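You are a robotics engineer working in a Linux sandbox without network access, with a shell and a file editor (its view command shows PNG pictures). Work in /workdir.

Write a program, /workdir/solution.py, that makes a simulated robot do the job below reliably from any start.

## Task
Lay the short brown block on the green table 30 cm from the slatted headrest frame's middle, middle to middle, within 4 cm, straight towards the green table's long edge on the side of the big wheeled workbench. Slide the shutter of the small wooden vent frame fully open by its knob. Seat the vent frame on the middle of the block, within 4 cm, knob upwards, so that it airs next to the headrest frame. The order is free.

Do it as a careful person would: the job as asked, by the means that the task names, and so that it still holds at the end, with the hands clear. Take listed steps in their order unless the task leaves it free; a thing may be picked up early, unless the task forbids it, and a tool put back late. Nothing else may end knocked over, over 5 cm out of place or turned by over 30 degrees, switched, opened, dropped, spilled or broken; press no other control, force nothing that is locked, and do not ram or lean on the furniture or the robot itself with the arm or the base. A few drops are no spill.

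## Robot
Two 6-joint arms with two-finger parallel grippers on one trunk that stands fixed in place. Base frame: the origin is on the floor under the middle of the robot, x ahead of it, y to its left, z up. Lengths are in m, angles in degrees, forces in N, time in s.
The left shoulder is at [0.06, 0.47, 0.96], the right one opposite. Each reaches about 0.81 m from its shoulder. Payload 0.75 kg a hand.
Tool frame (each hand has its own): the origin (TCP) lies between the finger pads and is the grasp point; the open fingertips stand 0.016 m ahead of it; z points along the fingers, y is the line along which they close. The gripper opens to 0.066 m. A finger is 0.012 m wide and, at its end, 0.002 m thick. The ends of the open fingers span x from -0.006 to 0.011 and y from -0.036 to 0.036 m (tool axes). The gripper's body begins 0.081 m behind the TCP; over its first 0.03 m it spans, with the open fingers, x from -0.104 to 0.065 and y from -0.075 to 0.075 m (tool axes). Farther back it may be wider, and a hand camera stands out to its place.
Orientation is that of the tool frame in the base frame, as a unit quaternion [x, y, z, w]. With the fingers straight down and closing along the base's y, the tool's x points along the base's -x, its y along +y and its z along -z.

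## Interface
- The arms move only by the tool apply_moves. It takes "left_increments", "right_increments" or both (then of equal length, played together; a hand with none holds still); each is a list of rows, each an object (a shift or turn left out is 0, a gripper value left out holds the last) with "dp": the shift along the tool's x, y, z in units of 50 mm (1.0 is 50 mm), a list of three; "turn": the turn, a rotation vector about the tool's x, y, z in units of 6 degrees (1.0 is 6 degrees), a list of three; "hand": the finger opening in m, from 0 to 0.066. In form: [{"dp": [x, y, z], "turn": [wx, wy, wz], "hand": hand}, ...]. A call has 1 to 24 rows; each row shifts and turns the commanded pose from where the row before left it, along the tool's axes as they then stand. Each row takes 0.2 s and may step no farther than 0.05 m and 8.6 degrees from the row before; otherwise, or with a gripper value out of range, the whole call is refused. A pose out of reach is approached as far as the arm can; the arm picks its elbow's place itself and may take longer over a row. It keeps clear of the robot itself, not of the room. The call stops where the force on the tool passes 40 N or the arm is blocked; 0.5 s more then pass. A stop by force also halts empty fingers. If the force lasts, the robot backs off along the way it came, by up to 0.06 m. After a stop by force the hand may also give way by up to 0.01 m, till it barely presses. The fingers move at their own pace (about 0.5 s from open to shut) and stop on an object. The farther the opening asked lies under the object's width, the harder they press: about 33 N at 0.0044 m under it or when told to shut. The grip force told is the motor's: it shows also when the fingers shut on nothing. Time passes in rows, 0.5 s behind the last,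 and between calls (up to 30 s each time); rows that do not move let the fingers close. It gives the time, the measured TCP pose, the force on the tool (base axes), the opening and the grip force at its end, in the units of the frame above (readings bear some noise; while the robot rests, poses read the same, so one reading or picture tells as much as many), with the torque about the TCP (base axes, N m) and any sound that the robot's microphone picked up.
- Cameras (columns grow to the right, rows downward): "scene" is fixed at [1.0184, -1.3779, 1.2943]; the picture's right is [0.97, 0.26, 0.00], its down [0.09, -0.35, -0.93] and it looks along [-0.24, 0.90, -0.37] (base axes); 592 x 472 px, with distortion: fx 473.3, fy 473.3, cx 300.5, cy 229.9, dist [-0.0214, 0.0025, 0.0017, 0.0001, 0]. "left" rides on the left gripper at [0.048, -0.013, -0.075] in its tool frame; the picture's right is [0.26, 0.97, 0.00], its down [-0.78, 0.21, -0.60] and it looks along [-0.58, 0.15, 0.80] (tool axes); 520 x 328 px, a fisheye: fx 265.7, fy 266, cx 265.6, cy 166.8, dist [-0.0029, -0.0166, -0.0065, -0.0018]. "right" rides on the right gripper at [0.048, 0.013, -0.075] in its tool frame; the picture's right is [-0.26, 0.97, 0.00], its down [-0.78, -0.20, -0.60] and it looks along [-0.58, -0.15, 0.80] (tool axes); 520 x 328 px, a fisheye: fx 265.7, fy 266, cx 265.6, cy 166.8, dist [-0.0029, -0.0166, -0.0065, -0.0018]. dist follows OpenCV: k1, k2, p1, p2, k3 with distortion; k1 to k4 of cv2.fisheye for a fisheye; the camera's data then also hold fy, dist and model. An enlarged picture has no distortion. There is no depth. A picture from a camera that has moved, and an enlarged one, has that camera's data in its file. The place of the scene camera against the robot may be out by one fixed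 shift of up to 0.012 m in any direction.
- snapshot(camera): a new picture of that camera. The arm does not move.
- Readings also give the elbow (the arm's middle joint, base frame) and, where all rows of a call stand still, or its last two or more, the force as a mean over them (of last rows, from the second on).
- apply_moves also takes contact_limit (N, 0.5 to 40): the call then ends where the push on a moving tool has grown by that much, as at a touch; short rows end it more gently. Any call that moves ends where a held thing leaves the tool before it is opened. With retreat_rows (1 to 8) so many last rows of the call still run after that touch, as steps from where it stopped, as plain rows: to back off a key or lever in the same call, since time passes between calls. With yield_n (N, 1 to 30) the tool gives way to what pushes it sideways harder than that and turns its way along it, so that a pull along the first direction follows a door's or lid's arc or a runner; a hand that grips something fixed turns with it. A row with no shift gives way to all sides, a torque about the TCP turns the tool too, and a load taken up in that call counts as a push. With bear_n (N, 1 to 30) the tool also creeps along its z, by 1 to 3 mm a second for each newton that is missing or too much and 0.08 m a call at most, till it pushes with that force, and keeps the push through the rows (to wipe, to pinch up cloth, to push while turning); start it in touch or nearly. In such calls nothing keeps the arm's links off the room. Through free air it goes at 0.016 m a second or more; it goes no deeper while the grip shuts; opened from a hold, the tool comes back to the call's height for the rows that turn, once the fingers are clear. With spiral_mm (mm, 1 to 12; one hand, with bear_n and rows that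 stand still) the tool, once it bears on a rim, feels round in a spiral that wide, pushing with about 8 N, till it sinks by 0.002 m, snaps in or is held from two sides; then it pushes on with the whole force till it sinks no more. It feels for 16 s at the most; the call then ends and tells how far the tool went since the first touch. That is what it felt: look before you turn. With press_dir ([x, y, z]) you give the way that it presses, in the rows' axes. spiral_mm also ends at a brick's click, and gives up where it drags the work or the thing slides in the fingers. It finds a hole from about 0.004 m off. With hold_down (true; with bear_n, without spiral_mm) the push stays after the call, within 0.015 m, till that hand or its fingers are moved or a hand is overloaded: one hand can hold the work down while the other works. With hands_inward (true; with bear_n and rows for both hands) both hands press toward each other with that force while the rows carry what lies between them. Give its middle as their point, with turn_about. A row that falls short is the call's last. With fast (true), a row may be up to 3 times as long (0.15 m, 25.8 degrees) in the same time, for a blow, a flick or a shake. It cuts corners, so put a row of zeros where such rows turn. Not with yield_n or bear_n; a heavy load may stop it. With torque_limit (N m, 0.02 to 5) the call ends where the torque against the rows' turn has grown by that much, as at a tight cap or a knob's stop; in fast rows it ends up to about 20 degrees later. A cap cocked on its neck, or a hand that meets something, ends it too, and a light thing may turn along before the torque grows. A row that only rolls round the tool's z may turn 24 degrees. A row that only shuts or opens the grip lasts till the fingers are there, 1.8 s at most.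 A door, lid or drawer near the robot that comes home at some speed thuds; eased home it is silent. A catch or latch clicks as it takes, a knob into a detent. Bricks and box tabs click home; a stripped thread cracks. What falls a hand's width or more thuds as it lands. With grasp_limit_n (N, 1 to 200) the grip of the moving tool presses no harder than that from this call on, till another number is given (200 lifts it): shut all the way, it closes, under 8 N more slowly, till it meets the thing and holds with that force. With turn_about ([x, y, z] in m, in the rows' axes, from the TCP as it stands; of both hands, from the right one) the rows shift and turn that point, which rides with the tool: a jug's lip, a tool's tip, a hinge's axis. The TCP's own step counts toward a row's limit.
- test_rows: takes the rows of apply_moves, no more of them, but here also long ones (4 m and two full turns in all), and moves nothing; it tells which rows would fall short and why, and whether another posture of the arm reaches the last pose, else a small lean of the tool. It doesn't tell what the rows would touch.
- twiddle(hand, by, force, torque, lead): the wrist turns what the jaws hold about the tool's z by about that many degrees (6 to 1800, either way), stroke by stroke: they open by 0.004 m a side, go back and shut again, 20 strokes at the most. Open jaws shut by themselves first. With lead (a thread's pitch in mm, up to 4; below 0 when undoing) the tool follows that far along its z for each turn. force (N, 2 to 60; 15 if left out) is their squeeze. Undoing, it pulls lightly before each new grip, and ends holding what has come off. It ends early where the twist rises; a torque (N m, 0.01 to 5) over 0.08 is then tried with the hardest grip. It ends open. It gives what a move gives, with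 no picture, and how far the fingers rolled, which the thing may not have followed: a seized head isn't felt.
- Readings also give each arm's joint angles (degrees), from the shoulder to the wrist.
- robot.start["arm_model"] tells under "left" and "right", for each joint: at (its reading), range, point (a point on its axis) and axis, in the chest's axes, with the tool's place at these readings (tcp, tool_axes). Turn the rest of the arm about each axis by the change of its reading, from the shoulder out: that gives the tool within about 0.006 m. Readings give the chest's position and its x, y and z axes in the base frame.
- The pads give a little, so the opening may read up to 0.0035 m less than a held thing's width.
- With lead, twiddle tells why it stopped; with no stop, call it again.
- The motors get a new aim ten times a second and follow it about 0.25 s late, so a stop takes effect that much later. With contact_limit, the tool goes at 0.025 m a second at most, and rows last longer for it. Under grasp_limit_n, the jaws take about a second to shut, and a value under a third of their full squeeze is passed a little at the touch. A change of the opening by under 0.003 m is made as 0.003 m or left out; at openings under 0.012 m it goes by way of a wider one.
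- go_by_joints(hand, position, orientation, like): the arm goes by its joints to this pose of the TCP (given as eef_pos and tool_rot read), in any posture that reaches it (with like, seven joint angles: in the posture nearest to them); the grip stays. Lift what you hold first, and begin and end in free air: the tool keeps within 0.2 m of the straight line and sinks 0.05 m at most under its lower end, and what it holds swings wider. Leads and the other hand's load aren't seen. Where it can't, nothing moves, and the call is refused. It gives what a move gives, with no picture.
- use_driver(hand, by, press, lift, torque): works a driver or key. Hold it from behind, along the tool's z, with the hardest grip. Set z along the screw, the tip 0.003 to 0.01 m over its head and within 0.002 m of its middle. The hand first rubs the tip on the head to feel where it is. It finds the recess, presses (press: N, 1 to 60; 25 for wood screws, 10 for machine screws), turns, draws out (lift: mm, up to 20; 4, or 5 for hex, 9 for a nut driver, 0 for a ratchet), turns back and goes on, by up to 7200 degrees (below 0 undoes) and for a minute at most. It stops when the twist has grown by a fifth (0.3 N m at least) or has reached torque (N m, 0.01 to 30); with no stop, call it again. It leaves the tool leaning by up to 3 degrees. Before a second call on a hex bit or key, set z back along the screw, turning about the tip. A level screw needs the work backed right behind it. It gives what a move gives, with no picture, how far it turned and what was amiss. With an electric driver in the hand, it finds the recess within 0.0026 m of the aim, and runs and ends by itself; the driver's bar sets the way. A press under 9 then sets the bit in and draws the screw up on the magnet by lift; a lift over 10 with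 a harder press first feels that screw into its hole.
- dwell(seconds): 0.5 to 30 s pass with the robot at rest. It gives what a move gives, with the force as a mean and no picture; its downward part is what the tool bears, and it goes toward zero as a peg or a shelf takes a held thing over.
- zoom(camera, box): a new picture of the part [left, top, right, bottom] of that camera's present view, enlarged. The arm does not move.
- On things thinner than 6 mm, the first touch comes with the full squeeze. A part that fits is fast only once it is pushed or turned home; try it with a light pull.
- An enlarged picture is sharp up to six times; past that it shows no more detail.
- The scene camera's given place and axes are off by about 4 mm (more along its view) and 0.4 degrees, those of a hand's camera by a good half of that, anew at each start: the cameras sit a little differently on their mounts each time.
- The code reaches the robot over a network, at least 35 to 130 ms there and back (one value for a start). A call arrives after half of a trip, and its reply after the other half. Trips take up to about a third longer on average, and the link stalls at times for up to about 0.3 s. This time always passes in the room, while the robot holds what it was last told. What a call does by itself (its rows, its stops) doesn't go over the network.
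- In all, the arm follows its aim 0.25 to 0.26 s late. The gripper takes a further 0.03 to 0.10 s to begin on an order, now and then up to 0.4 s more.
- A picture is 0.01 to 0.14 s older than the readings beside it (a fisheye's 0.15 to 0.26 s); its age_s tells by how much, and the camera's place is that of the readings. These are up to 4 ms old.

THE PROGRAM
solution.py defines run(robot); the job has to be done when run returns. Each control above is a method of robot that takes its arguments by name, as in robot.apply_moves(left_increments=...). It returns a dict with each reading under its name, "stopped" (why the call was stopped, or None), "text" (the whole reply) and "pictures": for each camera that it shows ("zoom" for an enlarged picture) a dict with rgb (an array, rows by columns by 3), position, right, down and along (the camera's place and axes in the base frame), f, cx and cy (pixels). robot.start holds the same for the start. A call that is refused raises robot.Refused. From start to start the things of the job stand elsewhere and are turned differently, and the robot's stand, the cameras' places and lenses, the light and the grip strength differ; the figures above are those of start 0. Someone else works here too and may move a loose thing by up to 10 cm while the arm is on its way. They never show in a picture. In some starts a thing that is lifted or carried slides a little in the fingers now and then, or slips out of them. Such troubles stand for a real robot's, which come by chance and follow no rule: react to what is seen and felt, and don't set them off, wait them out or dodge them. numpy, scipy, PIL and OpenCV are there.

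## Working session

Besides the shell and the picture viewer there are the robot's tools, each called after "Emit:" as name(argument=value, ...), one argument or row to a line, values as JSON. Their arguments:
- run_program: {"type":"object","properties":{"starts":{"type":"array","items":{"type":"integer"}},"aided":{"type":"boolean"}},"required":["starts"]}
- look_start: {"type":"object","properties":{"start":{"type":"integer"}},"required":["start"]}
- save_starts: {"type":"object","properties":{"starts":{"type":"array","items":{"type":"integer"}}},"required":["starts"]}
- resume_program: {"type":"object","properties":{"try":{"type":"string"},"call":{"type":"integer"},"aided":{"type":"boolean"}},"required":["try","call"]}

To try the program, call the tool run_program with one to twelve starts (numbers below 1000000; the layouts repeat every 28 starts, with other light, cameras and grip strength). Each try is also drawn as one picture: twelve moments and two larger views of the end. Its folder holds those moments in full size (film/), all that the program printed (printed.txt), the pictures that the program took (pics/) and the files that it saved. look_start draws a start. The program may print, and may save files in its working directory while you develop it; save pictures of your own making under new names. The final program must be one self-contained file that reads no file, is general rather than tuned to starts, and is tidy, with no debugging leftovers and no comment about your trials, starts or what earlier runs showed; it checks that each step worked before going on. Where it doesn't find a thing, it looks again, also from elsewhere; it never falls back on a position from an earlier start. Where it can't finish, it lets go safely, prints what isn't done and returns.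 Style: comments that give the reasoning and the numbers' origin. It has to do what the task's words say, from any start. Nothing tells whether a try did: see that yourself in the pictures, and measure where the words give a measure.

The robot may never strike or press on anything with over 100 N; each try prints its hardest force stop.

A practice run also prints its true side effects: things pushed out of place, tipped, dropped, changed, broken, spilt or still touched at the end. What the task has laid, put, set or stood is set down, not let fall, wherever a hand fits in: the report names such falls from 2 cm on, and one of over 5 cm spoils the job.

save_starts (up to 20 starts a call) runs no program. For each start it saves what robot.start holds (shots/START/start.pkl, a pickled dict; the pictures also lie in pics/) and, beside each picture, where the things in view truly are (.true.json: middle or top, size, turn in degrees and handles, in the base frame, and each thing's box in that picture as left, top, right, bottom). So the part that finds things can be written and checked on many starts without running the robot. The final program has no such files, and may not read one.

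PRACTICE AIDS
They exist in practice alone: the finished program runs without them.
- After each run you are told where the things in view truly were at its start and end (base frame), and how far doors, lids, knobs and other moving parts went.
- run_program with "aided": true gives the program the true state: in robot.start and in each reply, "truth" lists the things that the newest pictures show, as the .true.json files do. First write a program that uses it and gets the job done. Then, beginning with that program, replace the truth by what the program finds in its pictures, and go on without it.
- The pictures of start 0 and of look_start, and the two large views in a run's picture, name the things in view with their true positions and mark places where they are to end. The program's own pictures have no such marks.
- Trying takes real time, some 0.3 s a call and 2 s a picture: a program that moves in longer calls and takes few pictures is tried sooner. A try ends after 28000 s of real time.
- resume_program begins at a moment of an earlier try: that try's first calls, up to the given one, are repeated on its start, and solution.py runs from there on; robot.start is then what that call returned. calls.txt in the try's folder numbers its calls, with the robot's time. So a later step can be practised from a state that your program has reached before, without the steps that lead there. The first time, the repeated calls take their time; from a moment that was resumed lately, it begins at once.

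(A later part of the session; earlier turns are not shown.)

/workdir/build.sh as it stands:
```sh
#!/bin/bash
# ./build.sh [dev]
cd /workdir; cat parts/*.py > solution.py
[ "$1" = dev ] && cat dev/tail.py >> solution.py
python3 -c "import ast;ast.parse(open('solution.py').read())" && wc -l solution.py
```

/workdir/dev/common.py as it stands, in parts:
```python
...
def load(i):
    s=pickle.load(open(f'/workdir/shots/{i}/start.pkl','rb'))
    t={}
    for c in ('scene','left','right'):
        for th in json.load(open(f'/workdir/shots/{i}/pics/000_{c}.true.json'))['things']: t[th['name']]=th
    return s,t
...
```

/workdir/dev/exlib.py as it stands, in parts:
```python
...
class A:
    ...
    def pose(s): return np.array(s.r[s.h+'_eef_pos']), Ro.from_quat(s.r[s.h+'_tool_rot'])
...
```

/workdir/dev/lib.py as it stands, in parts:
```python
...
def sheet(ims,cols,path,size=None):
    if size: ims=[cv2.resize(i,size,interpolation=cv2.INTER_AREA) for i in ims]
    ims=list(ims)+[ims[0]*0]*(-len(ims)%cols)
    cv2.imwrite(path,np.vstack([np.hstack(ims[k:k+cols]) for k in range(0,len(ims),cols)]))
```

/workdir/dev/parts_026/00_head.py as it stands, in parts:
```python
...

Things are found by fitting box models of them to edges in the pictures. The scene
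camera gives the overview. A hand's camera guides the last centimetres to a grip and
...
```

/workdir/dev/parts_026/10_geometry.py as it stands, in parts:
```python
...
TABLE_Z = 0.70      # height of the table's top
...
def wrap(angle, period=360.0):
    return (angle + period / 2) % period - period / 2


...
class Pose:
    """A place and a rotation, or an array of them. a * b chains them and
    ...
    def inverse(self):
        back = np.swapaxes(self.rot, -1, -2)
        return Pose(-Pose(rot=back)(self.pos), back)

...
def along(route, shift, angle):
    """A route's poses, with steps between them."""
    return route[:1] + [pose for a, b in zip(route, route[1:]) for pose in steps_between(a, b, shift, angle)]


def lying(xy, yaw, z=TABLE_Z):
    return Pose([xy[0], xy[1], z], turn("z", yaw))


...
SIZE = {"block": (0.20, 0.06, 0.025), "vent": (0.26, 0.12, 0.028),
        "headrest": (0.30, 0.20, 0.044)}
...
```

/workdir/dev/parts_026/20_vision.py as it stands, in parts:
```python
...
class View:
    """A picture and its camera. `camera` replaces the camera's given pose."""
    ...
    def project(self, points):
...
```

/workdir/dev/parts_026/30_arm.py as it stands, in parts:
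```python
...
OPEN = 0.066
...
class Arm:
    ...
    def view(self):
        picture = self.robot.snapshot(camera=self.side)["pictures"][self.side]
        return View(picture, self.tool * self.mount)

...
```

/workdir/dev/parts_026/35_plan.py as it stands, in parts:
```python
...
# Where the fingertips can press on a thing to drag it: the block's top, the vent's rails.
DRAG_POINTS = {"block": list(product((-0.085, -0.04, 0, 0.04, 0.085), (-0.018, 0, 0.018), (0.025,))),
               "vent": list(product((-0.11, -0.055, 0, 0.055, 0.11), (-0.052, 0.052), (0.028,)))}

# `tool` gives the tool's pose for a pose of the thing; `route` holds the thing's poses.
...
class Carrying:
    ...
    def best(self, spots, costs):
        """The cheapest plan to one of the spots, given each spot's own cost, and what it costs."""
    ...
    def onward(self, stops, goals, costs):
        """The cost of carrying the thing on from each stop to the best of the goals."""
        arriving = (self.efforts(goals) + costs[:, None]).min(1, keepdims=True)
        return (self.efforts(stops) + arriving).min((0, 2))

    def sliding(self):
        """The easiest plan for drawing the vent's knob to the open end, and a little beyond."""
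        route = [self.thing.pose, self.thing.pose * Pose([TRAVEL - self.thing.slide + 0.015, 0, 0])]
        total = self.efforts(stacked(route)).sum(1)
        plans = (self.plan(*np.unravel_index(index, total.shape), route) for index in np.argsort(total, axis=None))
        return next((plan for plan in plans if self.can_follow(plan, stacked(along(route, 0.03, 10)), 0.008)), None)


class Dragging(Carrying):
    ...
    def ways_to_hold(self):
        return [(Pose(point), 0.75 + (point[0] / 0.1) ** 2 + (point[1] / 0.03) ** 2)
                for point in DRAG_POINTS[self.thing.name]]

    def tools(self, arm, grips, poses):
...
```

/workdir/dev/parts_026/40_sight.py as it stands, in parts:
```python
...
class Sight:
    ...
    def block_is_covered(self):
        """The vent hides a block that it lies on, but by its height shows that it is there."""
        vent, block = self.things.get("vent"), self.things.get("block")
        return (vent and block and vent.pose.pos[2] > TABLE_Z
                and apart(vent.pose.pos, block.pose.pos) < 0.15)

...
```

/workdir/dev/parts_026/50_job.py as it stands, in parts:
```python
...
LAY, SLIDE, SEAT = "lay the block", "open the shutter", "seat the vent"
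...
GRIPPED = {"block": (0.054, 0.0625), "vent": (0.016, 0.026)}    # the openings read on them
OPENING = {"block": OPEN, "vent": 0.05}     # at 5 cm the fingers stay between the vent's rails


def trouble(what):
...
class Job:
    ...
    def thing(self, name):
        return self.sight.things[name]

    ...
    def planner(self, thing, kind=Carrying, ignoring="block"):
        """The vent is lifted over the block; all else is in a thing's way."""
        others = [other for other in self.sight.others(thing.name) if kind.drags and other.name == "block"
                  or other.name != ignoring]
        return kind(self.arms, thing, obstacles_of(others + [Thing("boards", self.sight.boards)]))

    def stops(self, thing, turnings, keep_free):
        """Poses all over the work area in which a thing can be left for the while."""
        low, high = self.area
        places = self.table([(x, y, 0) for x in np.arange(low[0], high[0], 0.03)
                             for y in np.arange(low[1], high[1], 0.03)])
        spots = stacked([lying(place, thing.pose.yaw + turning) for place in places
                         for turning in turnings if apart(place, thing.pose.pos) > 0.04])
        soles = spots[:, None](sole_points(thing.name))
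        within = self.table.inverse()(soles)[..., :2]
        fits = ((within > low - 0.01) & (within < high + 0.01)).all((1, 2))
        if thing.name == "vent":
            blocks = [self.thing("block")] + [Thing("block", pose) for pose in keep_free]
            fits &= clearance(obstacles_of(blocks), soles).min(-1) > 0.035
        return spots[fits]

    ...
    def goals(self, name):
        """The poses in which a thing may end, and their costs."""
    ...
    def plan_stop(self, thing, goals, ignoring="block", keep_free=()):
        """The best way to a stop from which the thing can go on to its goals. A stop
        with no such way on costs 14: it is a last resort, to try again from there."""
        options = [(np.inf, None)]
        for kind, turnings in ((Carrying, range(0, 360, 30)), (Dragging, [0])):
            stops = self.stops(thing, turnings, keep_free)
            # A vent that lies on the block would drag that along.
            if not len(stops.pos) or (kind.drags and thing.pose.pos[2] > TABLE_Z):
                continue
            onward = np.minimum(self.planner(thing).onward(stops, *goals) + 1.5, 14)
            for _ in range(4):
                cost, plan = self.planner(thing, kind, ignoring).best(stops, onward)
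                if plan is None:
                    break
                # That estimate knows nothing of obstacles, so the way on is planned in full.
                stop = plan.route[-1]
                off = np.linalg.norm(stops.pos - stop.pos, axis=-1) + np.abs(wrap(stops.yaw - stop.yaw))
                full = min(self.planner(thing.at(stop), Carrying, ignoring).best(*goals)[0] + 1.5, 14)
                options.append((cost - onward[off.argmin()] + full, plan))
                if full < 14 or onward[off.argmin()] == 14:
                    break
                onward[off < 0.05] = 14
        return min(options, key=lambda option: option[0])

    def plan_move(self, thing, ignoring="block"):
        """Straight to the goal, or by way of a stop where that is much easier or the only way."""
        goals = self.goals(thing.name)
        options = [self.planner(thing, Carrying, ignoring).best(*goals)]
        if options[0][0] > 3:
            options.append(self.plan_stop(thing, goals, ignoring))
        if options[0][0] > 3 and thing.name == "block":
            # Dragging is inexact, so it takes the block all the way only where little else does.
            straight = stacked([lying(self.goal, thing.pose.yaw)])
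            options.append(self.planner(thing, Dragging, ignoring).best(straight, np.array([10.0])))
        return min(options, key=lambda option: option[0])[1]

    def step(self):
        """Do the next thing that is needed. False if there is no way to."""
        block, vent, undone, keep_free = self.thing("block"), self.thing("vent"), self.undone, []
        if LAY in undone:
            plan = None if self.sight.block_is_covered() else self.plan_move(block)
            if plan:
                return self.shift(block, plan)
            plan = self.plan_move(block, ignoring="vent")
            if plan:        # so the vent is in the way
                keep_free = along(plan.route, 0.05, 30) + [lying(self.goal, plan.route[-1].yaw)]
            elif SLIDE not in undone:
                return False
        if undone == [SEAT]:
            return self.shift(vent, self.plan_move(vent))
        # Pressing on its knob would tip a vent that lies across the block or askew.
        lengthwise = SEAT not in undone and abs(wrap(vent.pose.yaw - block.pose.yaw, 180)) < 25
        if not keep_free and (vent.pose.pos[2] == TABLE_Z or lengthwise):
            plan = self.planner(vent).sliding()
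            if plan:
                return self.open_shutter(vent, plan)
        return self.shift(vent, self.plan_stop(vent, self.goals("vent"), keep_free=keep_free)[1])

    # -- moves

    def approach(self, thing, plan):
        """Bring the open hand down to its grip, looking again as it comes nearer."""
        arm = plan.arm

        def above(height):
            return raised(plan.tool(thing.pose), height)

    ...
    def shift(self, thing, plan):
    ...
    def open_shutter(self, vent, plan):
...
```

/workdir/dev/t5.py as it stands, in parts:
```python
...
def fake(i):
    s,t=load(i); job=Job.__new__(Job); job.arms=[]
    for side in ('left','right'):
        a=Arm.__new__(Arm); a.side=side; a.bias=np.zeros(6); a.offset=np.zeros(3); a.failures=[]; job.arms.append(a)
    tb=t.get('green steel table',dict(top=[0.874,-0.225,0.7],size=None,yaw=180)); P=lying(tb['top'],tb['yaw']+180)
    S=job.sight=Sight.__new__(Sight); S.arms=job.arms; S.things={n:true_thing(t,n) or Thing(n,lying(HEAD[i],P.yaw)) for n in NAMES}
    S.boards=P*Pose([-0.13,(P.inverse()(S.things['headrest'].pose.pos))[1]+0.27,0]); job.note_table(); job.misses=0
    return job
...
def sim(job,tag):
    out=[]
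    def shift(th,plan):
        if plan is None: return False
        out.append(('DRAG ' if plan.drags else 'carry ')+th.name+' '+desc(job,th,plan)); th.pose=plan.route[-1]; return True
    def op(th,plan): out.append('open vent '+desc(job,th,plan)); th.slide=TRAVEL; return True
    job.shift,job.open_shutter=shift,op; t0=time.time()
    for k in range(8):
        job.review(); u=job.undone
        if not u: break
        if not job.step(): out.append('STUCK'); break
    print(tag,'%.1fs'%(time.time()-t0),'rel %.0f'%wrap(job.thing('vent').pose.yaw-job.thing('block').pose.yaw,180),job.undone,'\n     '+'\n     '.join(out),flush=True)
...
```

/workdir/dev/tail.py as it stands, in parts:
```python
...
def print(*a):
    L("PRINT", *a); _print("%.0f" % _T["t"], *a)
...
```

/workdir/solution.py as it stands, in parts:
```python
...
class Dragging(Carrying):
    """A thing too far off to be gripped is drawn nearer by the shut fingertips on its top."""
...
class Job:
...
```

```bash
cd /workdir; (cd dev; bash sim.sh > before.txt); python3 - <<'E'
import re
def sub(path, a, b):
    s=open(path).read(); assert s.count(a)==1,(path,a,s.count(a)); open(path,'w').write(s.replace(a,b))
J='parts/50_job.py'
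sub(J,'''OPENING = {"block": OPEN, "vent": 0.05}     # at 5 cm the fingers stay between the vent's rails
''','''OPENING = {"block": OPEN, "vent": 0.05}     # at 5 cm the fingers stay between the vent's rails
DEAD_END = 14       # the cost of a stop with no way on: more than any two moves that do get there
''')
sub(J,'''        within = self.table.inverse()(soles)[..., :2]
        fits = ((within > low - 0.01) & (within < high + 0.01)).all((1, 2))
''','''        # A third of its width may stand out: that would be borne even at the table's edge.
        within, spare = self.table.inverse()(soles)[..., :2], SIZE[thing.name][1] / 3
        fits = ((within > low - spare) & (within < high + spare)).all((1, 2))
''')
sub(J,'''        """The best way to a stop from which the thing can go on to its goals. A stop
        with no such way on costs 14: it is a last resort, to try again from there."""
''','''        """The best way to a stop from which the thing can go on to its goals, and its cost.
        A stop with no such way on is a last resort, to try again from there."""
''')
sub(J,"onward(stops, *goals) + 1.5, 14)","onward(stops, *goals) + 1.5, DEAD_END)")
sub(J,".best(*goals)[0] + 1.5, 14)",".best(*goals)[0] + 1.5, DEAD_END)")
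sub(J,"if full < 14 or onward[off.argmin()] == 14:","if full < DEAD_END or onward[off.argmin()] == DEAD_END:")
sub(J,"onward[off < 0.05] = 14","onward[off < 0.05] = DEAD_END")
sub(J,"        return min(options, key=lambda option: option[0])[1]\n","        return min(options, key=lambda option: option[0])\n")
s=open(J).read()
a=s.index('        block, vent, undone, keep_free = self.thing("block")'); b=s.index('    # -- moves')
s=s[:a]+'''        block, vent, undone = self.thing("block"), self.thing("vent"), self.undone
        if LAY in undone:
            cost, plan = (np.inf, None) if self.sight.block_is_covered() else self.plan_move(block)
            if cost > DEAD_END and self.clear_vent_away(cost):
                return True
            if plan or SLIDE not in undone:
                return self.shift(block, plan)
        if undone == [SEAT]:
            return self.shift(vent, self.plan_move(vent)[1])
        # Pressing on its knob would tip a vent that lies across the block or askew.
        lengthwise = SEAT not in undone and abs(wrap(vent.pose.yaw - block.pose.yaw, 180)) < 25
        plan = self.planner(vent).sliding() if vent.pose.pos[2] == TABLE_Z or lengthwise else None
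        if plan:
            return self.open_shutter(vent, plan)
        return self.shift(vent, self.plan_stop(vent, self.goals("vent"))[1])

    def clear_vent_away(self, cost):
        """Move the vent aside if laying the block then costs less, by more than that move is worth."""
        vent = self.thing("vent")
        free_cost, plan = self.plan_move(self.thing("block"), ignoring="vent")
        if free_cost + DEAD_END / 3 >= cost:
            return False
        keep_free = along(plan.route, 0.05, 30) + [lying(self.goal, plan.route[-1].yaw)]
        return self.shift(vent, self.plan_stop(vent, self.goals("vent"), keep_free=keep_free)[1])

'''+s[b:]
open(J,'w').write(s)
P='parts/35_plan.py'
sub(P,'''DRAG_POINTS = {"block": list(product((-0.085, -0.04, 0, 0.04, 0.085), (-0.018, 0, 0.018), (0.025,))),
''','''DRAG_POINTS = {"block": list(product((-0.085, -0.04, 0, 0.04, 0.085), (-0.018, 0, 0.018), (0.025,)))
               + list(product((-0.094, 0.094), (-0.024, 0.024), (0.025,))),
''')
sub(P,'''        return [(Pose(point), 0.75 + (point[0] / 0.1) ** 2 + (point[1] / 0.03) ** 2)
                for point in DRAG_POINTS[self.thing.name]]
''','''        """Off its middle the thing turns. At its very corners the tips may slide off."""
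        end = SIZE[self.thing.name][0] / 2 - 0.01
        return [(Pose([x, y, z]), 0.75 + (x / 0.1) ** 2 + (y / 0.03) ** 2 + 4 * (abs(x) > end))
                for x, y, z in DRAG_POINTS[self.thing.name]]
''')
E
cd dev; sed -i "s/dict(top=\[0.874,-0.225,0.7\],size=None,yaw=180)/dict(top=[0.924 if i==21 else 0.874,-0.225,0.7],size=None,yaw=180)/" t5.py; cp a.txt a0.txt; cp b.txt b0.txt; bash sim.sh > after.txt; diff <(cat a0.txt b0.txt | sed 's/ [0-9.]*s rel/ rel/') <(cat a.txt b.txt | sed 's/ [0-9.]*s rel/ rel/'); cat after.txt
```

```text
1c1
< 0 rel -15 [] 
---
> 0 rel 15 [] 
4,5c4,5
<      carry vent l tilt 0 x 57 yaw 90 via 0 dyaw 0 d 0.10 q2 [36. 49.]
<      carry vent r tilt 22 x 58 yaw -90 via 0 dyaw -55 d 0.21 q2 [56. 34.]
---
>      carry vent l tilt 0 x 57 yaw 90 via 0 dyaw 30 d 0.07 q2 [36. 44.]
>      carry vent r tilt 12 x 57 yaw -90 via 0 dyaw -55 d 0.24 q2 [57. 32.]
57,58c57,58
<      carry vent l tilt 12 x 57 yaw 90 via 0 dyaw 30 d 0.15 q2 [31. 47.]
<      carry vent r tilt 12 x 58 yaw -90 via 0 dyaw 0 d 0.18 q2 [50. 49.]
---
>      carry vent l tilt 0 x 57 yaw 90 via 0 dyaw 30 d 0.12 q2 [32. 46.]
>      carry vent r tilt 12 x 58 yaw -90 via 0 dyaw 0 d 0.22 q2 [52. 49.]
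67,68c67,68
<      carry vent l tilt 22 x 57 yaw 90 via 0 dyaw 0 d 0.13 q2 [40. 54.]
<      carry vent r tilt 30 x 58 yaw -120 via 0 dyaw -2 d 0.14 q2 [58. 41.]
---
>      carry vent l tilt 12 x 58 yaw 90 via 0 dyaw 0 d 0.13 q2 [43. 55.]
>      carry vent r tilt 22 x 57 yaw -120 via 0 dyaw -2 d 0.14 q2 [57. 42.]
110,111c110,111
<      carry vent l tilt 22 x 57 yaw 90 via 0 dyaw 0 d 0.14 q2 [41. 55.]
<      carry vent r tilt 30 x 58 yaw -120 via 0 dyaw 9 d 0.17 q2 [61. 41.]
---
>      carry vent l tilt 22 x 57 yaw 90 via 0 dyaw 0 d 0.17 q2 [41. 55.]
>      carry vent r tilt 22 x 58 yaw -90 via 0 dyaw 9 d 0.15 q2 [59. 48.]

0 4.6s 15 []  | carry block r; open vent l; carry vent l; carry vent r;
1 4.7s 0 []  | DRAG block r; carry block r; open vent l; carry vent r;
2 2.7s -15 []  | DRAG block l; carry block l; open vent r; carry vent r;
3 3.7s 0 []  | DRAG block r; carry block r; open vent l; carry vent r;
4 1.1s 0 []  | carry block r; open vent l; carry vent l;
5 1.1s 15 []  | carry block r; open vent l; carry vent r;
6 1.2s 0 []  | carry block r; open vent l; carry vent r;
7 0.8s 0 []  | carry block r; open vent l; carry vent l;
8 1.3s 0 []  | carry block r; open vent r; carry vent r;
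9 1.2s 0 []  | carry block r; open vent l; carry vent r;
10 3.0s -0 []  | DRAG block r; carry block r; open vent l; carry vent r;
11 1.1s -0 []  | carry block r; open vent l; carry vent l;
12 2.3s 0 []  | carry block r; open vent l; carry vent l; carry vent r;
13 1.2s 0 []  | carry block r; open vent l; carry vent r;
14 3.7s 0 []  | DRAG block r; carry block r; open vent l; carry vent l; carry vent r;
15 3.4s 0 []  | carry block l; carry block r; open vent r; carry vent r;
16 3.7s 0 []  | DRAG block r; carry block r; open vent l; carry vent r;
17 1.4s -0 []  | carry block r; open vent l; carry vent l;
18 3.1s -15 []  | DRAG block r; carry block r; open vent l; carry vent l;
19 0.9s -15 []  | carry block r; open vent r; carry vent r;
20 4.2s 0 []  | DRAG block l; carry block r; open vent l; carry vent l;
21 3.7s 0 []  | DRAG block r; carry block l; open vent l; carry vent l;
22 6.1s 0 []  | DRAG block r; carry block r; open vent l; carry vent r;
23 2.5s -0 []  | carry block r; open vent l; carry vent l; carry vent r;
24 1.8s 0 []  | carry block r; open vent l; carry vent r;
25 1.8s -0 []  | carry block r; open vent l; carry vent r;
26 1.2s 0 []  | carry block r; open vent l; carry vent r;
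27 1.2s 0 []  | carry block r; open vent r; carry vent r;
```

```bash
cd /workdir/dev; cat > t14.py <<'E'
from t5 import *
for i in range(28):
    s,t=load(i); tb=t.get('green steel table')
    if not tb: continue
    job=fake(i); P=lying(tb['top'],tb['yaw']); size=np.array(tb['size'][:2]); size=np.array([size.max(),size.min()])
    low,high=job.area; c=job.table([(x,y,0) for x in (low[0]-.04,high[0]+.04) for y in (low[1]-.04,high[1]+.04)])
    print(i,tb['size'],(size/2-np.abs(P.inverse()(c)[:,:2])).min(0).round(3))
E
python3 t14.py; time timeout 500 python3 t12.py block "(0.08,0.1)" 15
```

```text
0 [1.0, 0.8] [-0.171 -0.096]
1 [1.0, 0.8] [-0.142 -0.061]
2 [1.0, 0.8] [-0.144 -0.159]
3 [1.0, 0.8] [-0.133 -0.056]
4 [1.0, 0.8] [-0.144 -0.109]
5 [1.0, 0.8] [-0.129 -0.113]
6 [1.0, 0.8] [-0.156 -0.107]
7 [1.0, 0.8] [-0.127 -0.106]
8 [1.0, 0.8] [-0.099 -0.115]
10 [1.0, 0.8] [-0.144 -0.07 ]
11 [1.0, 0.8] [-0.144 -0.113]
12 [1.0, 0.8] [-0.179 -0.133]
13 [1.0, 0.8] [-0.175 -0.073]
14 [1.0, 0.8] [-0.054 -0.144]
15 [1.0, 0.8] [-0.144 -0.097]
16 [1.0, 0.8] [-0.147 -0.055]
17 [1.0, 0.8] [-0.167 -0.122]
18 [1.0, 0.8] [-0.144 -0.151]
19 [1.0, 0.8] [-0.141 -0.102]
20 [1.0, 0.8] [-0.144 -0.163]
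22 [1.0, 0.8] [-0.146 -0.111]
23 [1.0, 0.8] [-0.087 -0.109]
24 [1.0, 0.8] [-0.171 -0.097]
25 [1.0, 0.8] [-0.125 -0.07 ]
26 [1.0, 0.8] [-0.126 -0.078]
27 [1.0, 0.8] [-0.169 -0.108]
1344 945 stuck 6
(10, 'block', 0.08, 45) 0.711
(10, 'block', 0.08, 60) 0.702
(10, 'block', 0.1, 60) 0.719
(21, 'block', 0.08, 0) 0.715
(21, 'block', 0.08, 15) 0.708
(21, 'block', 0.1, 30) 0.697
ok nearest max [np.float64(0.678), np.float64(0.679), np.float64(0.68), np.float64(0.68), np.float64(0.682), np.float64(0.682), np.float64(0.683), np.float64(0.689), np.float64(0.689), np.float64(0.69), np.float64(0.692), np.float64(0.692), np.float64(0.7), np.float64(0.7), np.float64(0.702)]
real	1m59.407s
user	3m48.114s
sys	0m5.932s
```

```bash
cd /workdir/dev; time timeout 578 python3 t12.py vent "(0.1,)" 45
```

```text
224 207 stuck 1
(15, 'vent', 0.1, 45) 0.447
ok nearest max [np.float64(0.481), np.float64(0.481), np.float64(0.482), np.float64(0.495), np.float64(0.503), np.float64(0.504), np.float64(0.508), np.float64(0.509), np.float64(0.51), np.float64(0.517), np.float64(0.518), np.float64(0.525), np.float64(0.531), np.float64(0.533), np.float64(0.537)]
real	5m1.390s
user	9m41.051s
sys	0m13.541s
```

```bash
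cd /workdir/dev; cat > t15.py <<'E'
from t5 import *
ims=[]
for i in (0,2,6,12,13,15,18,19,20,22,24,27):
    s,t=load(i); job=fake(i); view=View(s['pictures']['scene'])
    low,high=job.area
    im=np.ascontiguousarray(s['pictures']['scene']['rgb'][:,:,::-1]).astype(np.uint8)
    for m,col in ((0,(255,0,0)),(0.04,(0,0,255))):
        c=job.table([(low[0]-m,low[1]-m,0),(high[0]+m,low[1]-m,0),(high[0]+m,high[1]+m,0),(low[0]-m,high[1]+m,0),(low[0]-m,low[1]-m,0)])
        pts=np.vstack([np.linspace(a,b,30) for a,b in zip(c,c[1:])])
        cv2.polylines(im,[view.project(pts).astype(np.int32)],False,col,1,cv2.LINE_AA)
    cv2.putText(im,str(i),(5,25),0,0.8,(255,0,255),2); ims.append(im)
sheet(ims,4,'/workdir/dev/area.png',(480,383))
E
python3 t15.py; python3 - <<'E'
import pickle
for r in pickle.load(open('/workdir/dev/moved_vent.pkl','rb')):
    if r[1] is False: print(r[0]); print(r[3])
E
```

```text
(15, 'vent', 0.1, 45)
15 44.7s rel 10 ['open the shutter', 'seat the vent'] 
     carry block l tilt 22 x -0 yaw 180 via 0 dyaw 0 d 0.06 q2 [57. 54.]
     carry block l tilt 22 x -0 yaw 180 via 0 dyaw 0 d 0.04 q2 [54. 53.]
     carry block l tilt 12 x -2 yaw 180 via 0 dyaw 0 d 0.04 q2 [59. 51.]
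     carry block l tilt 12 x -2 yaw 180 via 0 dyaw 30 d 0.04 q2 [51. 45.]
     carry vent r tilt 12 x -57 yaw 90 via 0 dyaw -120 d 0.15 q2 [49. 42.]
     carry block l tilt 0 x -4 yaw 180 via 0 dyaw -60 d 0.16 q2 [51. 44.]
     carry block r tilt 30 x -19 yaw 0 via 1 dyaw -90 d 0.32 q2 [51. 59.]
     open vent r tilt 30 x -58 yaw -30 via 0 dyaw 0 d 0.13 q2 [51. 35.]
```

View /workdir/dev/area.png

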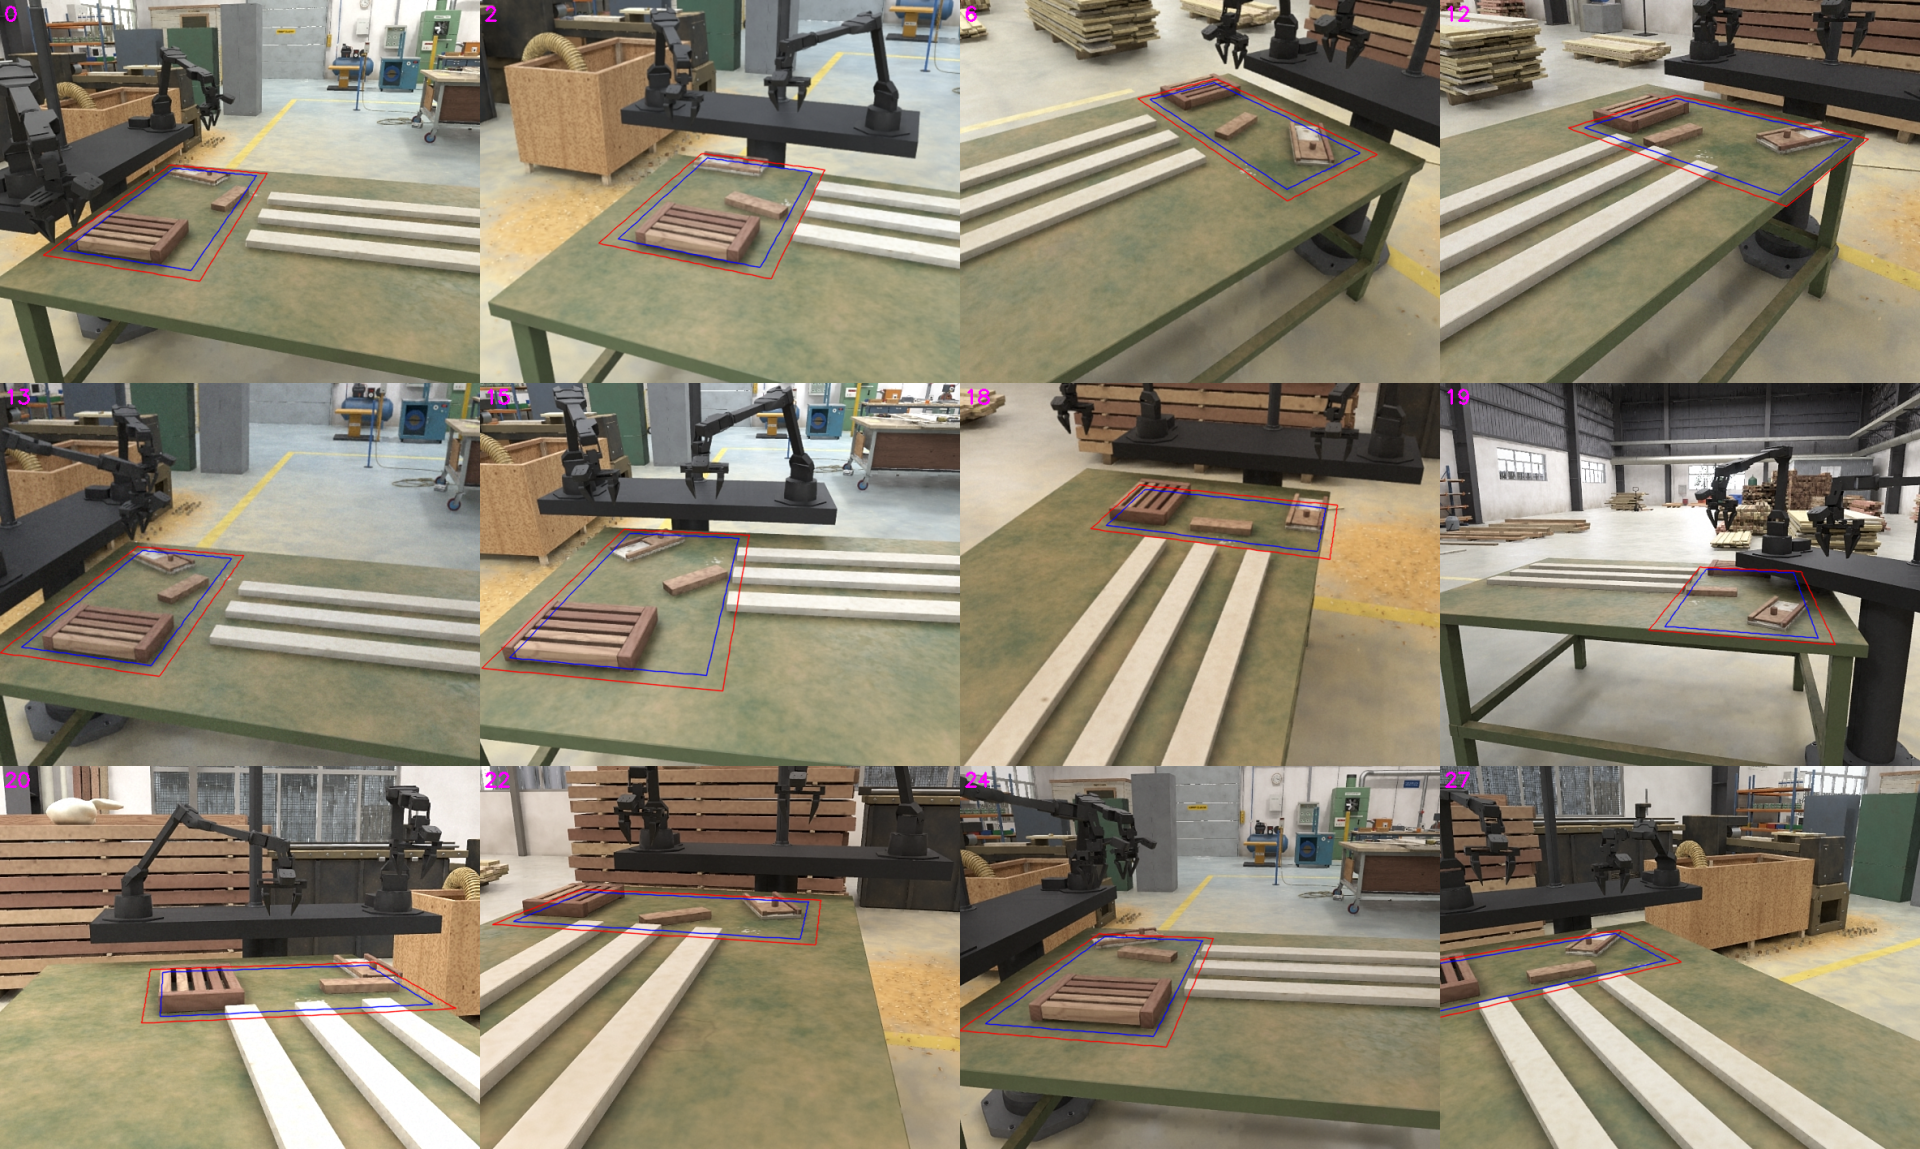

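```bash
cd /workdir; python3 - <<'E'
def sub(path, a, b):
    s=open(path).read(); assert s.count(a)==1,(path,a,s.count(a)); open(path,'w').write(s.replace(a,b))
sub('parts/50_job.py','''        # A third of its width may stand out: that would be borne even at the table's edge.
        within, spare = self.table.inverse()(soles)[..., :2], SIZE[thing.name][1] / 3
        fits = ((within > low - spare) & (within < high + spare)).all((1, 2))
''','''        within = self.table.inverse()(soles)[..., :2]
        fits = ((within > low - 0.01) & (within < high + 0.01)).all((1, 2))
''')
E
diff -r dev/parts_026 parts; cd dev; bash sim.sh > after.txt; diff <(cat a0.txt b0.txt | sed 's/ [0-9.]*s rel/ rel/') <(cat a.txt b.txt | sed 's/ [0-9.]*s rel/ rel/'); sed -i 's/for k in range(8):/for k in range(14):/' t5.py; cat > t16.py <<'E'
from t12 import *
cases=[(7,'vent',0.1,270),(7,'vent',0.1,315),(10,'vent',0.1,270),(15,'vent',0.1,0),(15,'vent',0.1,45),(20,'vent',0.1,270),(21,'vent',0.1,270),(21,'block',0.1,30),(10,'block',0.08,60)]
with mp.Pool(2) as P:
    for r in P.map(one,cases,chunksize=1): print(r[0],r[1],r[2]); print(r[3])
E
timeout 450 python3 t16.py
```

```text
diff -r dev/parts_026/35_plan.py parts/35_plan.py
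15c15,16
< DRAG_POINTS = {"block": list(product((-0.085, -0.04, 0, 0.04, 0.085), (-0.018, 0, 0.018), (0.025,))),
---
> DRAG_POINTS = {"block": list(product((-0.085, -0.04, 0, 0.04, 0.085), (-0.018, 0, 0.018), (0.025,)))
>                + list(product((-0.094, 0.094), (-0.024, 0.024), (0.025,))),
169,170c170,173
<         return [(Pose(point), 0.75 + (point[0] / 0.1) ** 2 + (point[1] / 0.03) ** 2)
<                 for point in DRAG_POINTS[self.thing.name]]
---
>         """Off its middle the thing turns. At its very corners the tips may slide off."""
>         end = SIZE[self.thing.name][0] / 2 - 0.01
>         return [(Pose([x, y, z]), 0.75 + (x / 0.1) ** 2 + (y / 0.03) ** 2 + 4 * (abs(x) > end))
>                 for x, y, z in DRAG_POINTS[self.thing.name]]
diff -r dev/parts_026/50_job.py parts/50_job.py
9a10
> DEAD_END = 14       # the cost of a stop with no way on: more than any two moves that do get there
104,105c105,106
<         """The best way to a stop from which the thing can go on to its goals. A stop
<         with no such way on costs 14: it is a last resort, to try again from there."""
---
>         """The best way to a stop from which the thing can go on to its goals, and its cost.
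>         A stop with no such way on is a last resort, to try again from there."""
112c113
<             onward = np.minimum(self.planner(thing).onward(stops, *goals) + 1.5, 14)
---
>             onward = np.minimum(self.planner(thing).onward(stops, *goals) + 1.5, DEAD_END)
120c121
<                 full = min(self.planner(thing.at(stop), Carrying, ignoring).best(*goals)[0] + 1.5, 14)
---
>                 full = min(self.planner(thing.at(stop), Carrying, ignoring).best(*goals)[0] + 1.5, DEAD_END)
122c123
<                 if full < 14 or onward[off.argmin()] == 14:
---
>                 if full < DEAD_END or onward[off.argmin()] == DEAD_END:
124c125
<                 onward[off < 0.05] = 14
---
>                 onward[off < 0.05] = DEAD_END
137c138
<         return min(options, key=lambda option: option[0])[1]
---
>         return min(options, key=lambda option: option[0])
141c142
<         block, vent, undone, keep_free = self.thing("block"), self.thing("vent"), self.undone, []
---
>         block, vent, undone = self.thing("block"), self.thing("vent"), self.undone
143,144c144,147
<             plan = None if self.sight.block_is_covered() else self.plan_move(block)
<             if plan:
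---
>             cost, plan = (np.inf, None) if self.sight.block_is_covered() else self.plan_move(block)
>             if cost > DEAD_END and self.clear_vent_away(cost):
>                 return True
>             if plan or SLIDE not in undone:
146,150d148
<             plan = self.plan_move(block, ignoring="vent")
<             if plan:        # so the vent is in the way
<                 keep_free = along(plan.route, 0.05, 30) + [lying(self.goal, plan.route[-1].yaw)]
<             elif SLIDE not in undone:
<                 return False
152c150
<             return self.shift(vent, self.plan_move(vent))
---
>             return self.shift(vent, self.plan_move(vent)[1])
155,158c153,164
<         if not keep_free and (vent.pose.pos[2] == TABLE_Z or lengthwise):
<             plan = self.planner(vent).sliding()
<             if plan:
<                 return self.open_shutter(vent, plan)
---
>         plan = self.planner(vent).sliding() if vent.pose.pos[2] == TABLE_Z or lengthwise else None
>         if plan:
>             return self.open_shutter(vent, plan)
>         return self.shift(vent, self.plan_stop(vent, self.goals("vent"))[1])
> 
>     def clear_vent_away(self, cost):
>         """Move the vent aside if laying the block then costs less, by more than that move is worth."""
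>         vent = self.thing("vent")
>         free_cost, plan = self.plan_move(self.thing("block"), ignoring="vent")
>         if free_cost + DEAD_END / 3 >= cost:
>             return False
>         keep_free = along(plan.route, 0.05, 30) + [lying(self.goal, plan.route[-1].yaw)]
(7, 'vent', 0.1, 270) True 0.39971239660535923
7 5.0s rel 0 [] 
     carry vent l tilt 12 x -57 yaw 90 via 0 dyaw 0 d 0.10 q2 [55. 48.]
     carry block r tilt 36 x 2 yaw 180 via 0 dyaw 30 d 0.08 q2 [55. 65.]
     open vent l tilt 0 x -57 yaw 90 via 0 dyaw 0 d 0.13 q2 [51. 36.]
     carry vent l tilt 30 x 57 yaw 90 via 0 dyaw 34 d 0.20 q2 [34. 58.]

(7, 'vent', 0.1, 315) True 0.42244305941063004
7 4.9s rel 0 [] 
     carry vent l tilt 22 x -58 yaw 90 via 0 dyaw 0 d 0.08 q2 [60. 46.]
     carry block r tilt 36 x 2 yaw 180 via 0 dyaw 30 d 0.08 q2 [55. 65.]
     open vent l tilt 0 x -57 yaw 90 via 0 dyaw 0 d 0.13 q2 [51. 36.]
     carry vent l tilt 30 x 57 yaw 90 via 0 dyaw 34 d 0.20 q2 [34. 58.]

(10, 'vent', 0.1, 270) False 0.4812743500333256
10 7.0s rel 63 ['lay the block', 'seat the vent'] 
     open vent r tilt 22 x -58 yaw -120 via 0 dyaw 0 d 0.13 q2 [63. 47.]
     STUCK

(15, 'vent', 0.1, 0) True 0.44732501741120656
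15 19.8s rel -15 [] 
     carry block l tilt 22 x -0 yaw 180 via 0 dyaw 60 d 0.23 q2 [57. 43.]
     carry vent l tilt 30 x -58 yaw -60 via 1 dyaw 60 d 0.30 q2 [56. 60.]
     carry block l tilt 0 x -4 yaw 180 via 0 dyaw 0 d 0.06 q2 [45. 52.]
     carry block r tilt 30 x 1 yaw 180 via 1 dyaw 0 d 0.26 q2 [56. 62.]
     carry vent l tilt 30 x -58 yaw -60 via 0 dyaw 30 d 0.28 q2 [60. 49.]
     open vent l tilt 12 x -58 yaw -90 via 0 dyaw 0 d 0.13 q2 [49. 43.]
     carry vent r tilt 36 x 56 yaw 30 via 0 dyaw -55 d 0.23 q2 [60. 61.]

(15, 'vent', 0.1, 45) False 0.44721311490686205
15 83.6s rel -20 ['lay the block', 'open the shutter', 'seat the vent'] 
     carry block l tilt 22 x -0 yaw 180 via 0 dyaw 0 d 0.06 q2 [57. 54.]
     carry block l tilt 22 x -0 yaw 180 via 0 dyaw 0 d 0.04 q2 [54. 53.]
     carry block l tilt 12 x -2 yaw 180 via 0 dyaw 0 d 0.04 q2 [59. 51.]
     carry block l tilt 12 x -2 yaw 180 via 0 dyaw 30 d 0.04 q2 [51. 45.]
     carry block l tilt 0 x -4 yaw 180 via 0 dyaw 0 d 0.04 q2 [51. 44.]
     carry block l tilt 0 x -4 yaw 180 via 0 dyaw 0 d 0.04 q2 [44. 51.]
     carry block l tilt 0 x -4 yaw 180 via 0 dyaw 0 d 0.04 q2 [51. 44.]
     carry block l tilt 0 x -4 yaw 180 via 0 dyaw 0 d 0.04 q2 [44. 51.]
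     carry block l tilt 0 x -4 yaw 180 via 0 dyaw 0 d 0.04 q2 [51. 44.]
     carry block l tilt 0 x -4 yaw 180 via 0 dyaw 0 d 0.04 q2 [44. 51.]
     carry block l tilt 0 x -4 yaw 180 via 0 dyaw 0 d 0.04 q2 [51. 44.]
     carry block l tilt 0 x -4 yaw 180 via 0 dyaw 0 d 0.04 q2 [44. 51.]
     carry block l tilt 0 x -4 yaw 180 via 0 dyaw 0 d 0.04 q2 [51. 44.]
     carry block l tilt 0 x -4 yaw 180 via 0 dyaw 0 d 0.04 q2 [44. 51.]

(20, 'vent', 0.1, 270) True 0.3436335257218073
20 9.7s rel 0 [] 
     carry vent l tilt 0 x -57 yaw 90 via 0 dyaw 90 d 0.14 q2 [50. 44.]
     carry block l tilt 30 x -19 yaw 0 via 0 dyaw 30 d 0.13 q2 [67. 63.]
     open vent l tilt 22 x -58 yaw 90 via 0 dyaw 0 d 0.13 q2 [40. 61.]
     carry vent r tilt 36 x 58 yaw 90 via 0 dyaw 27 d 0.23 q2 [45. 61.]

(21, 'vent', 0.1, 270) True 0.3872583117248744
21 5.6s rel 0 [] 
     carry vent l tilt 12 x -58 yaw 90 via 0 dyaw 0 d 0.10 q2 [55. 45.]
     DRAG block r tilt 37 x 0 yaw -92 via 0 dyaw 0 d 0.15 q2 [63. 53.]
     carry block l tilt 30 x 1 yaw 180 via 0 dyaw 30 d 0.06 q2 [59. 61.]
     open vent l tilt 0 x -57 yaw 90 via 0 dyaw 0 d 0.13 q2 [48. 33.]
     carry vent l tilt 12 x 57 yaw 90 via 0 dyaw -22 d 0.21 q2 [32. 58.]

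(21, 'block', 0.1, 30) False 0.6965856207887339
21 6.6s rel 52 ['lay the block', 'seat the vent'] 
     open vent l tilt 0 x -58 yaw 90 via 0 dyaw 0 d 0.13 q2 [49. 34.]
     STUCK

(10, 'block', 0.08, 60) False 0.7021519285399216
10 6.5s rel 63 ['lay the block', 'seat the vent'] 
     open vent l tilt 22 x -58 yaw 90 via 0 dyaw 0 d 0.13 q2 [55. 40.]
     STUCK
```

```bash
cd /workdir; cat > dev/fault_corner.py <<'E'
# dev only: clear the vent away first, and drag by the very corner
_wth = Dragging.ways_to_hold
Dragging.ways_to_hold = lambda self: [(p, c - 7 * (abs(p.pos[0]) > 0.09 and self.thing.name == "block")) for p, c in _wth(self)]
_st, _F = Job.step, {"n": 0}
def _step2(self):
    _F["n"] += 1
    if _F["n"] == 1 and self.clear_vent_away(np.inf): return True
    return _st(self)
Job.step = _step2
E
./build.sh dev; cat dev/fault_corner.py >> solution.py
```

```text
1573 solution.py
```

Emit:
run_program(
  starts=[10,18,21],
  aided=true,
)

```text
start 10: the program ran to its end; ended at 194 s after 156 calls; force stops 0; side effects: none; picture: runs/029_start10/film.png
truly, at the start (base frame, m): seasoned sample middle [0.651, -0.165, 0.712], turned 117.0 degrees; green steel table top [0.924, -0.275, 0.7], turned 180.0 degrees; second vent shutter middle [0.508, 0.095, 0.719], slid to 0.0 (shut 0.0, open 0.115); sliding vent middle [0.45, 0.095, 0.714], turned 180.0 degrees; cabin headrest middle [0.507, -0.394, 0.722], turned 180.0 degrees
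truly, at the end (base frame, m): seasoned sample middle [0.508, -0.091, 0.712], turned -171.0 degrees; green steel table top [0.924, -0.275, 0.7], turned 180.0 degrees; second vent shutter middle [0.456, -0.101, 0.744], slid to 0.115 (shut 0.0, open 0.115); sliding vent middle [0.512, -0.091, 0.739], turned -171.0 degrees
truly, parts that move: second vent shutter slides from 0 (shut) to 115 (open) mm: 0 at the start, 0 to 115 on the way, 115 at the end
goal [ 0.487  -0.0996  0.7   ] table 0.2 boards 1.5
22 Dragging the block with the right hand.
53 Dragging the block with the right hand.
81 Carrying the block with the right hand.
120 Opening the shutter with the left hand.
153 Carrying the vent with the right hand.
194 The job is done.
calls 156 cpu 18

start 18: the program ran to its end; ended at 201 s after 166 calls; force stops 0; side effects: none; picture: runs/029_start18/film.png
truly, at the start (base frame, m): seasoned sample middle [0.588, -0.035, 0.712], turned -85.0 degrees; green steel table top [0.874, -0.225, 0.7], turned -180.0 degrees; second vent shutter middle [0.458, 0.226, 0.719], slid to 0.0 (shut 0.0, open 0.115); sliding vent middle [0.4, 0.226, 0.714], turned -180.0 degrees; cabin headrest middle [0.465, -0.323, 0.722], turned -180.0 degrees
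truly, at the end (base frame, m): seasoned sample middle [0.468, -0.022, 0.712], turned -138.0 degrees; green steel table top [0.874, -0.225, 0.7], turned -180.0 degrees; second vent shutter middle [0.419, -0.048, 0.744], slid to 0.115 (shut 0.0, open 0.115); sliding vent middle [0.47, -0.022, 0.739], turned -154.0 degrees
truly, parts that move: second vent shutter slides from 0 (shut) to 115 (open) mm: 0 at the start, 0 to 115 on the way, 115 at the end
goal [ 0.4511 -0.0236  0.7   ] table -0.0 boards 2.0
22 Carrying the vent with the left hand.
59 Dragging the block with the right hand.
87 Carrying the block with the right hand.
124 Opening the shutter with the left hand.
159 Carrying the vent with the left hand.
200 The job is done.
calls 166 cpu 20

start 21: the program ran to its end; ended at 137 s after 105 calls; force stops 0; side effects: none; picture: runs/029_start21/film.png
truly, at the start (base frame, m): seasoned sample middle [0.61, -0.066, 0.712], turned 128.0 degrees; second vent shutter middle [0.508, 0.223, 0.719], slid to 0.0 (shut 0.0, open 0.115); sliding vent middle [0.45, 0.223, 0.714], turned -180.0 degrees; cabin headrest middle [0.514, -0.277, 0.722], turned -180.0 degrees
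truly, at the end (base frame, m): seasoned sample middle [0.499, 0.006, 0.712], turned 126.0 degrees; second vent shutter middle [0.469, 0.049, 0.744], slid to 0.115 (shut 0.0, open 0.115); sliding vent middle [0.503, 0.003, 0.739], turned 127.0 degrees
truly, parts that move: second vent shutter slides from 0 (shut) to 115 (open) mm: 0 at the start, 0 to 115 on the way, 115 at the end
goal [0.5002 0.0213 0.7   ] table -0.0 boards 0.5
22 Dragging the block with the left hand.
53 Opening the shutter with the left hand.
89 Carrying the vent with the left hand.
137 The job is done.
calls 105 cpu 12
```

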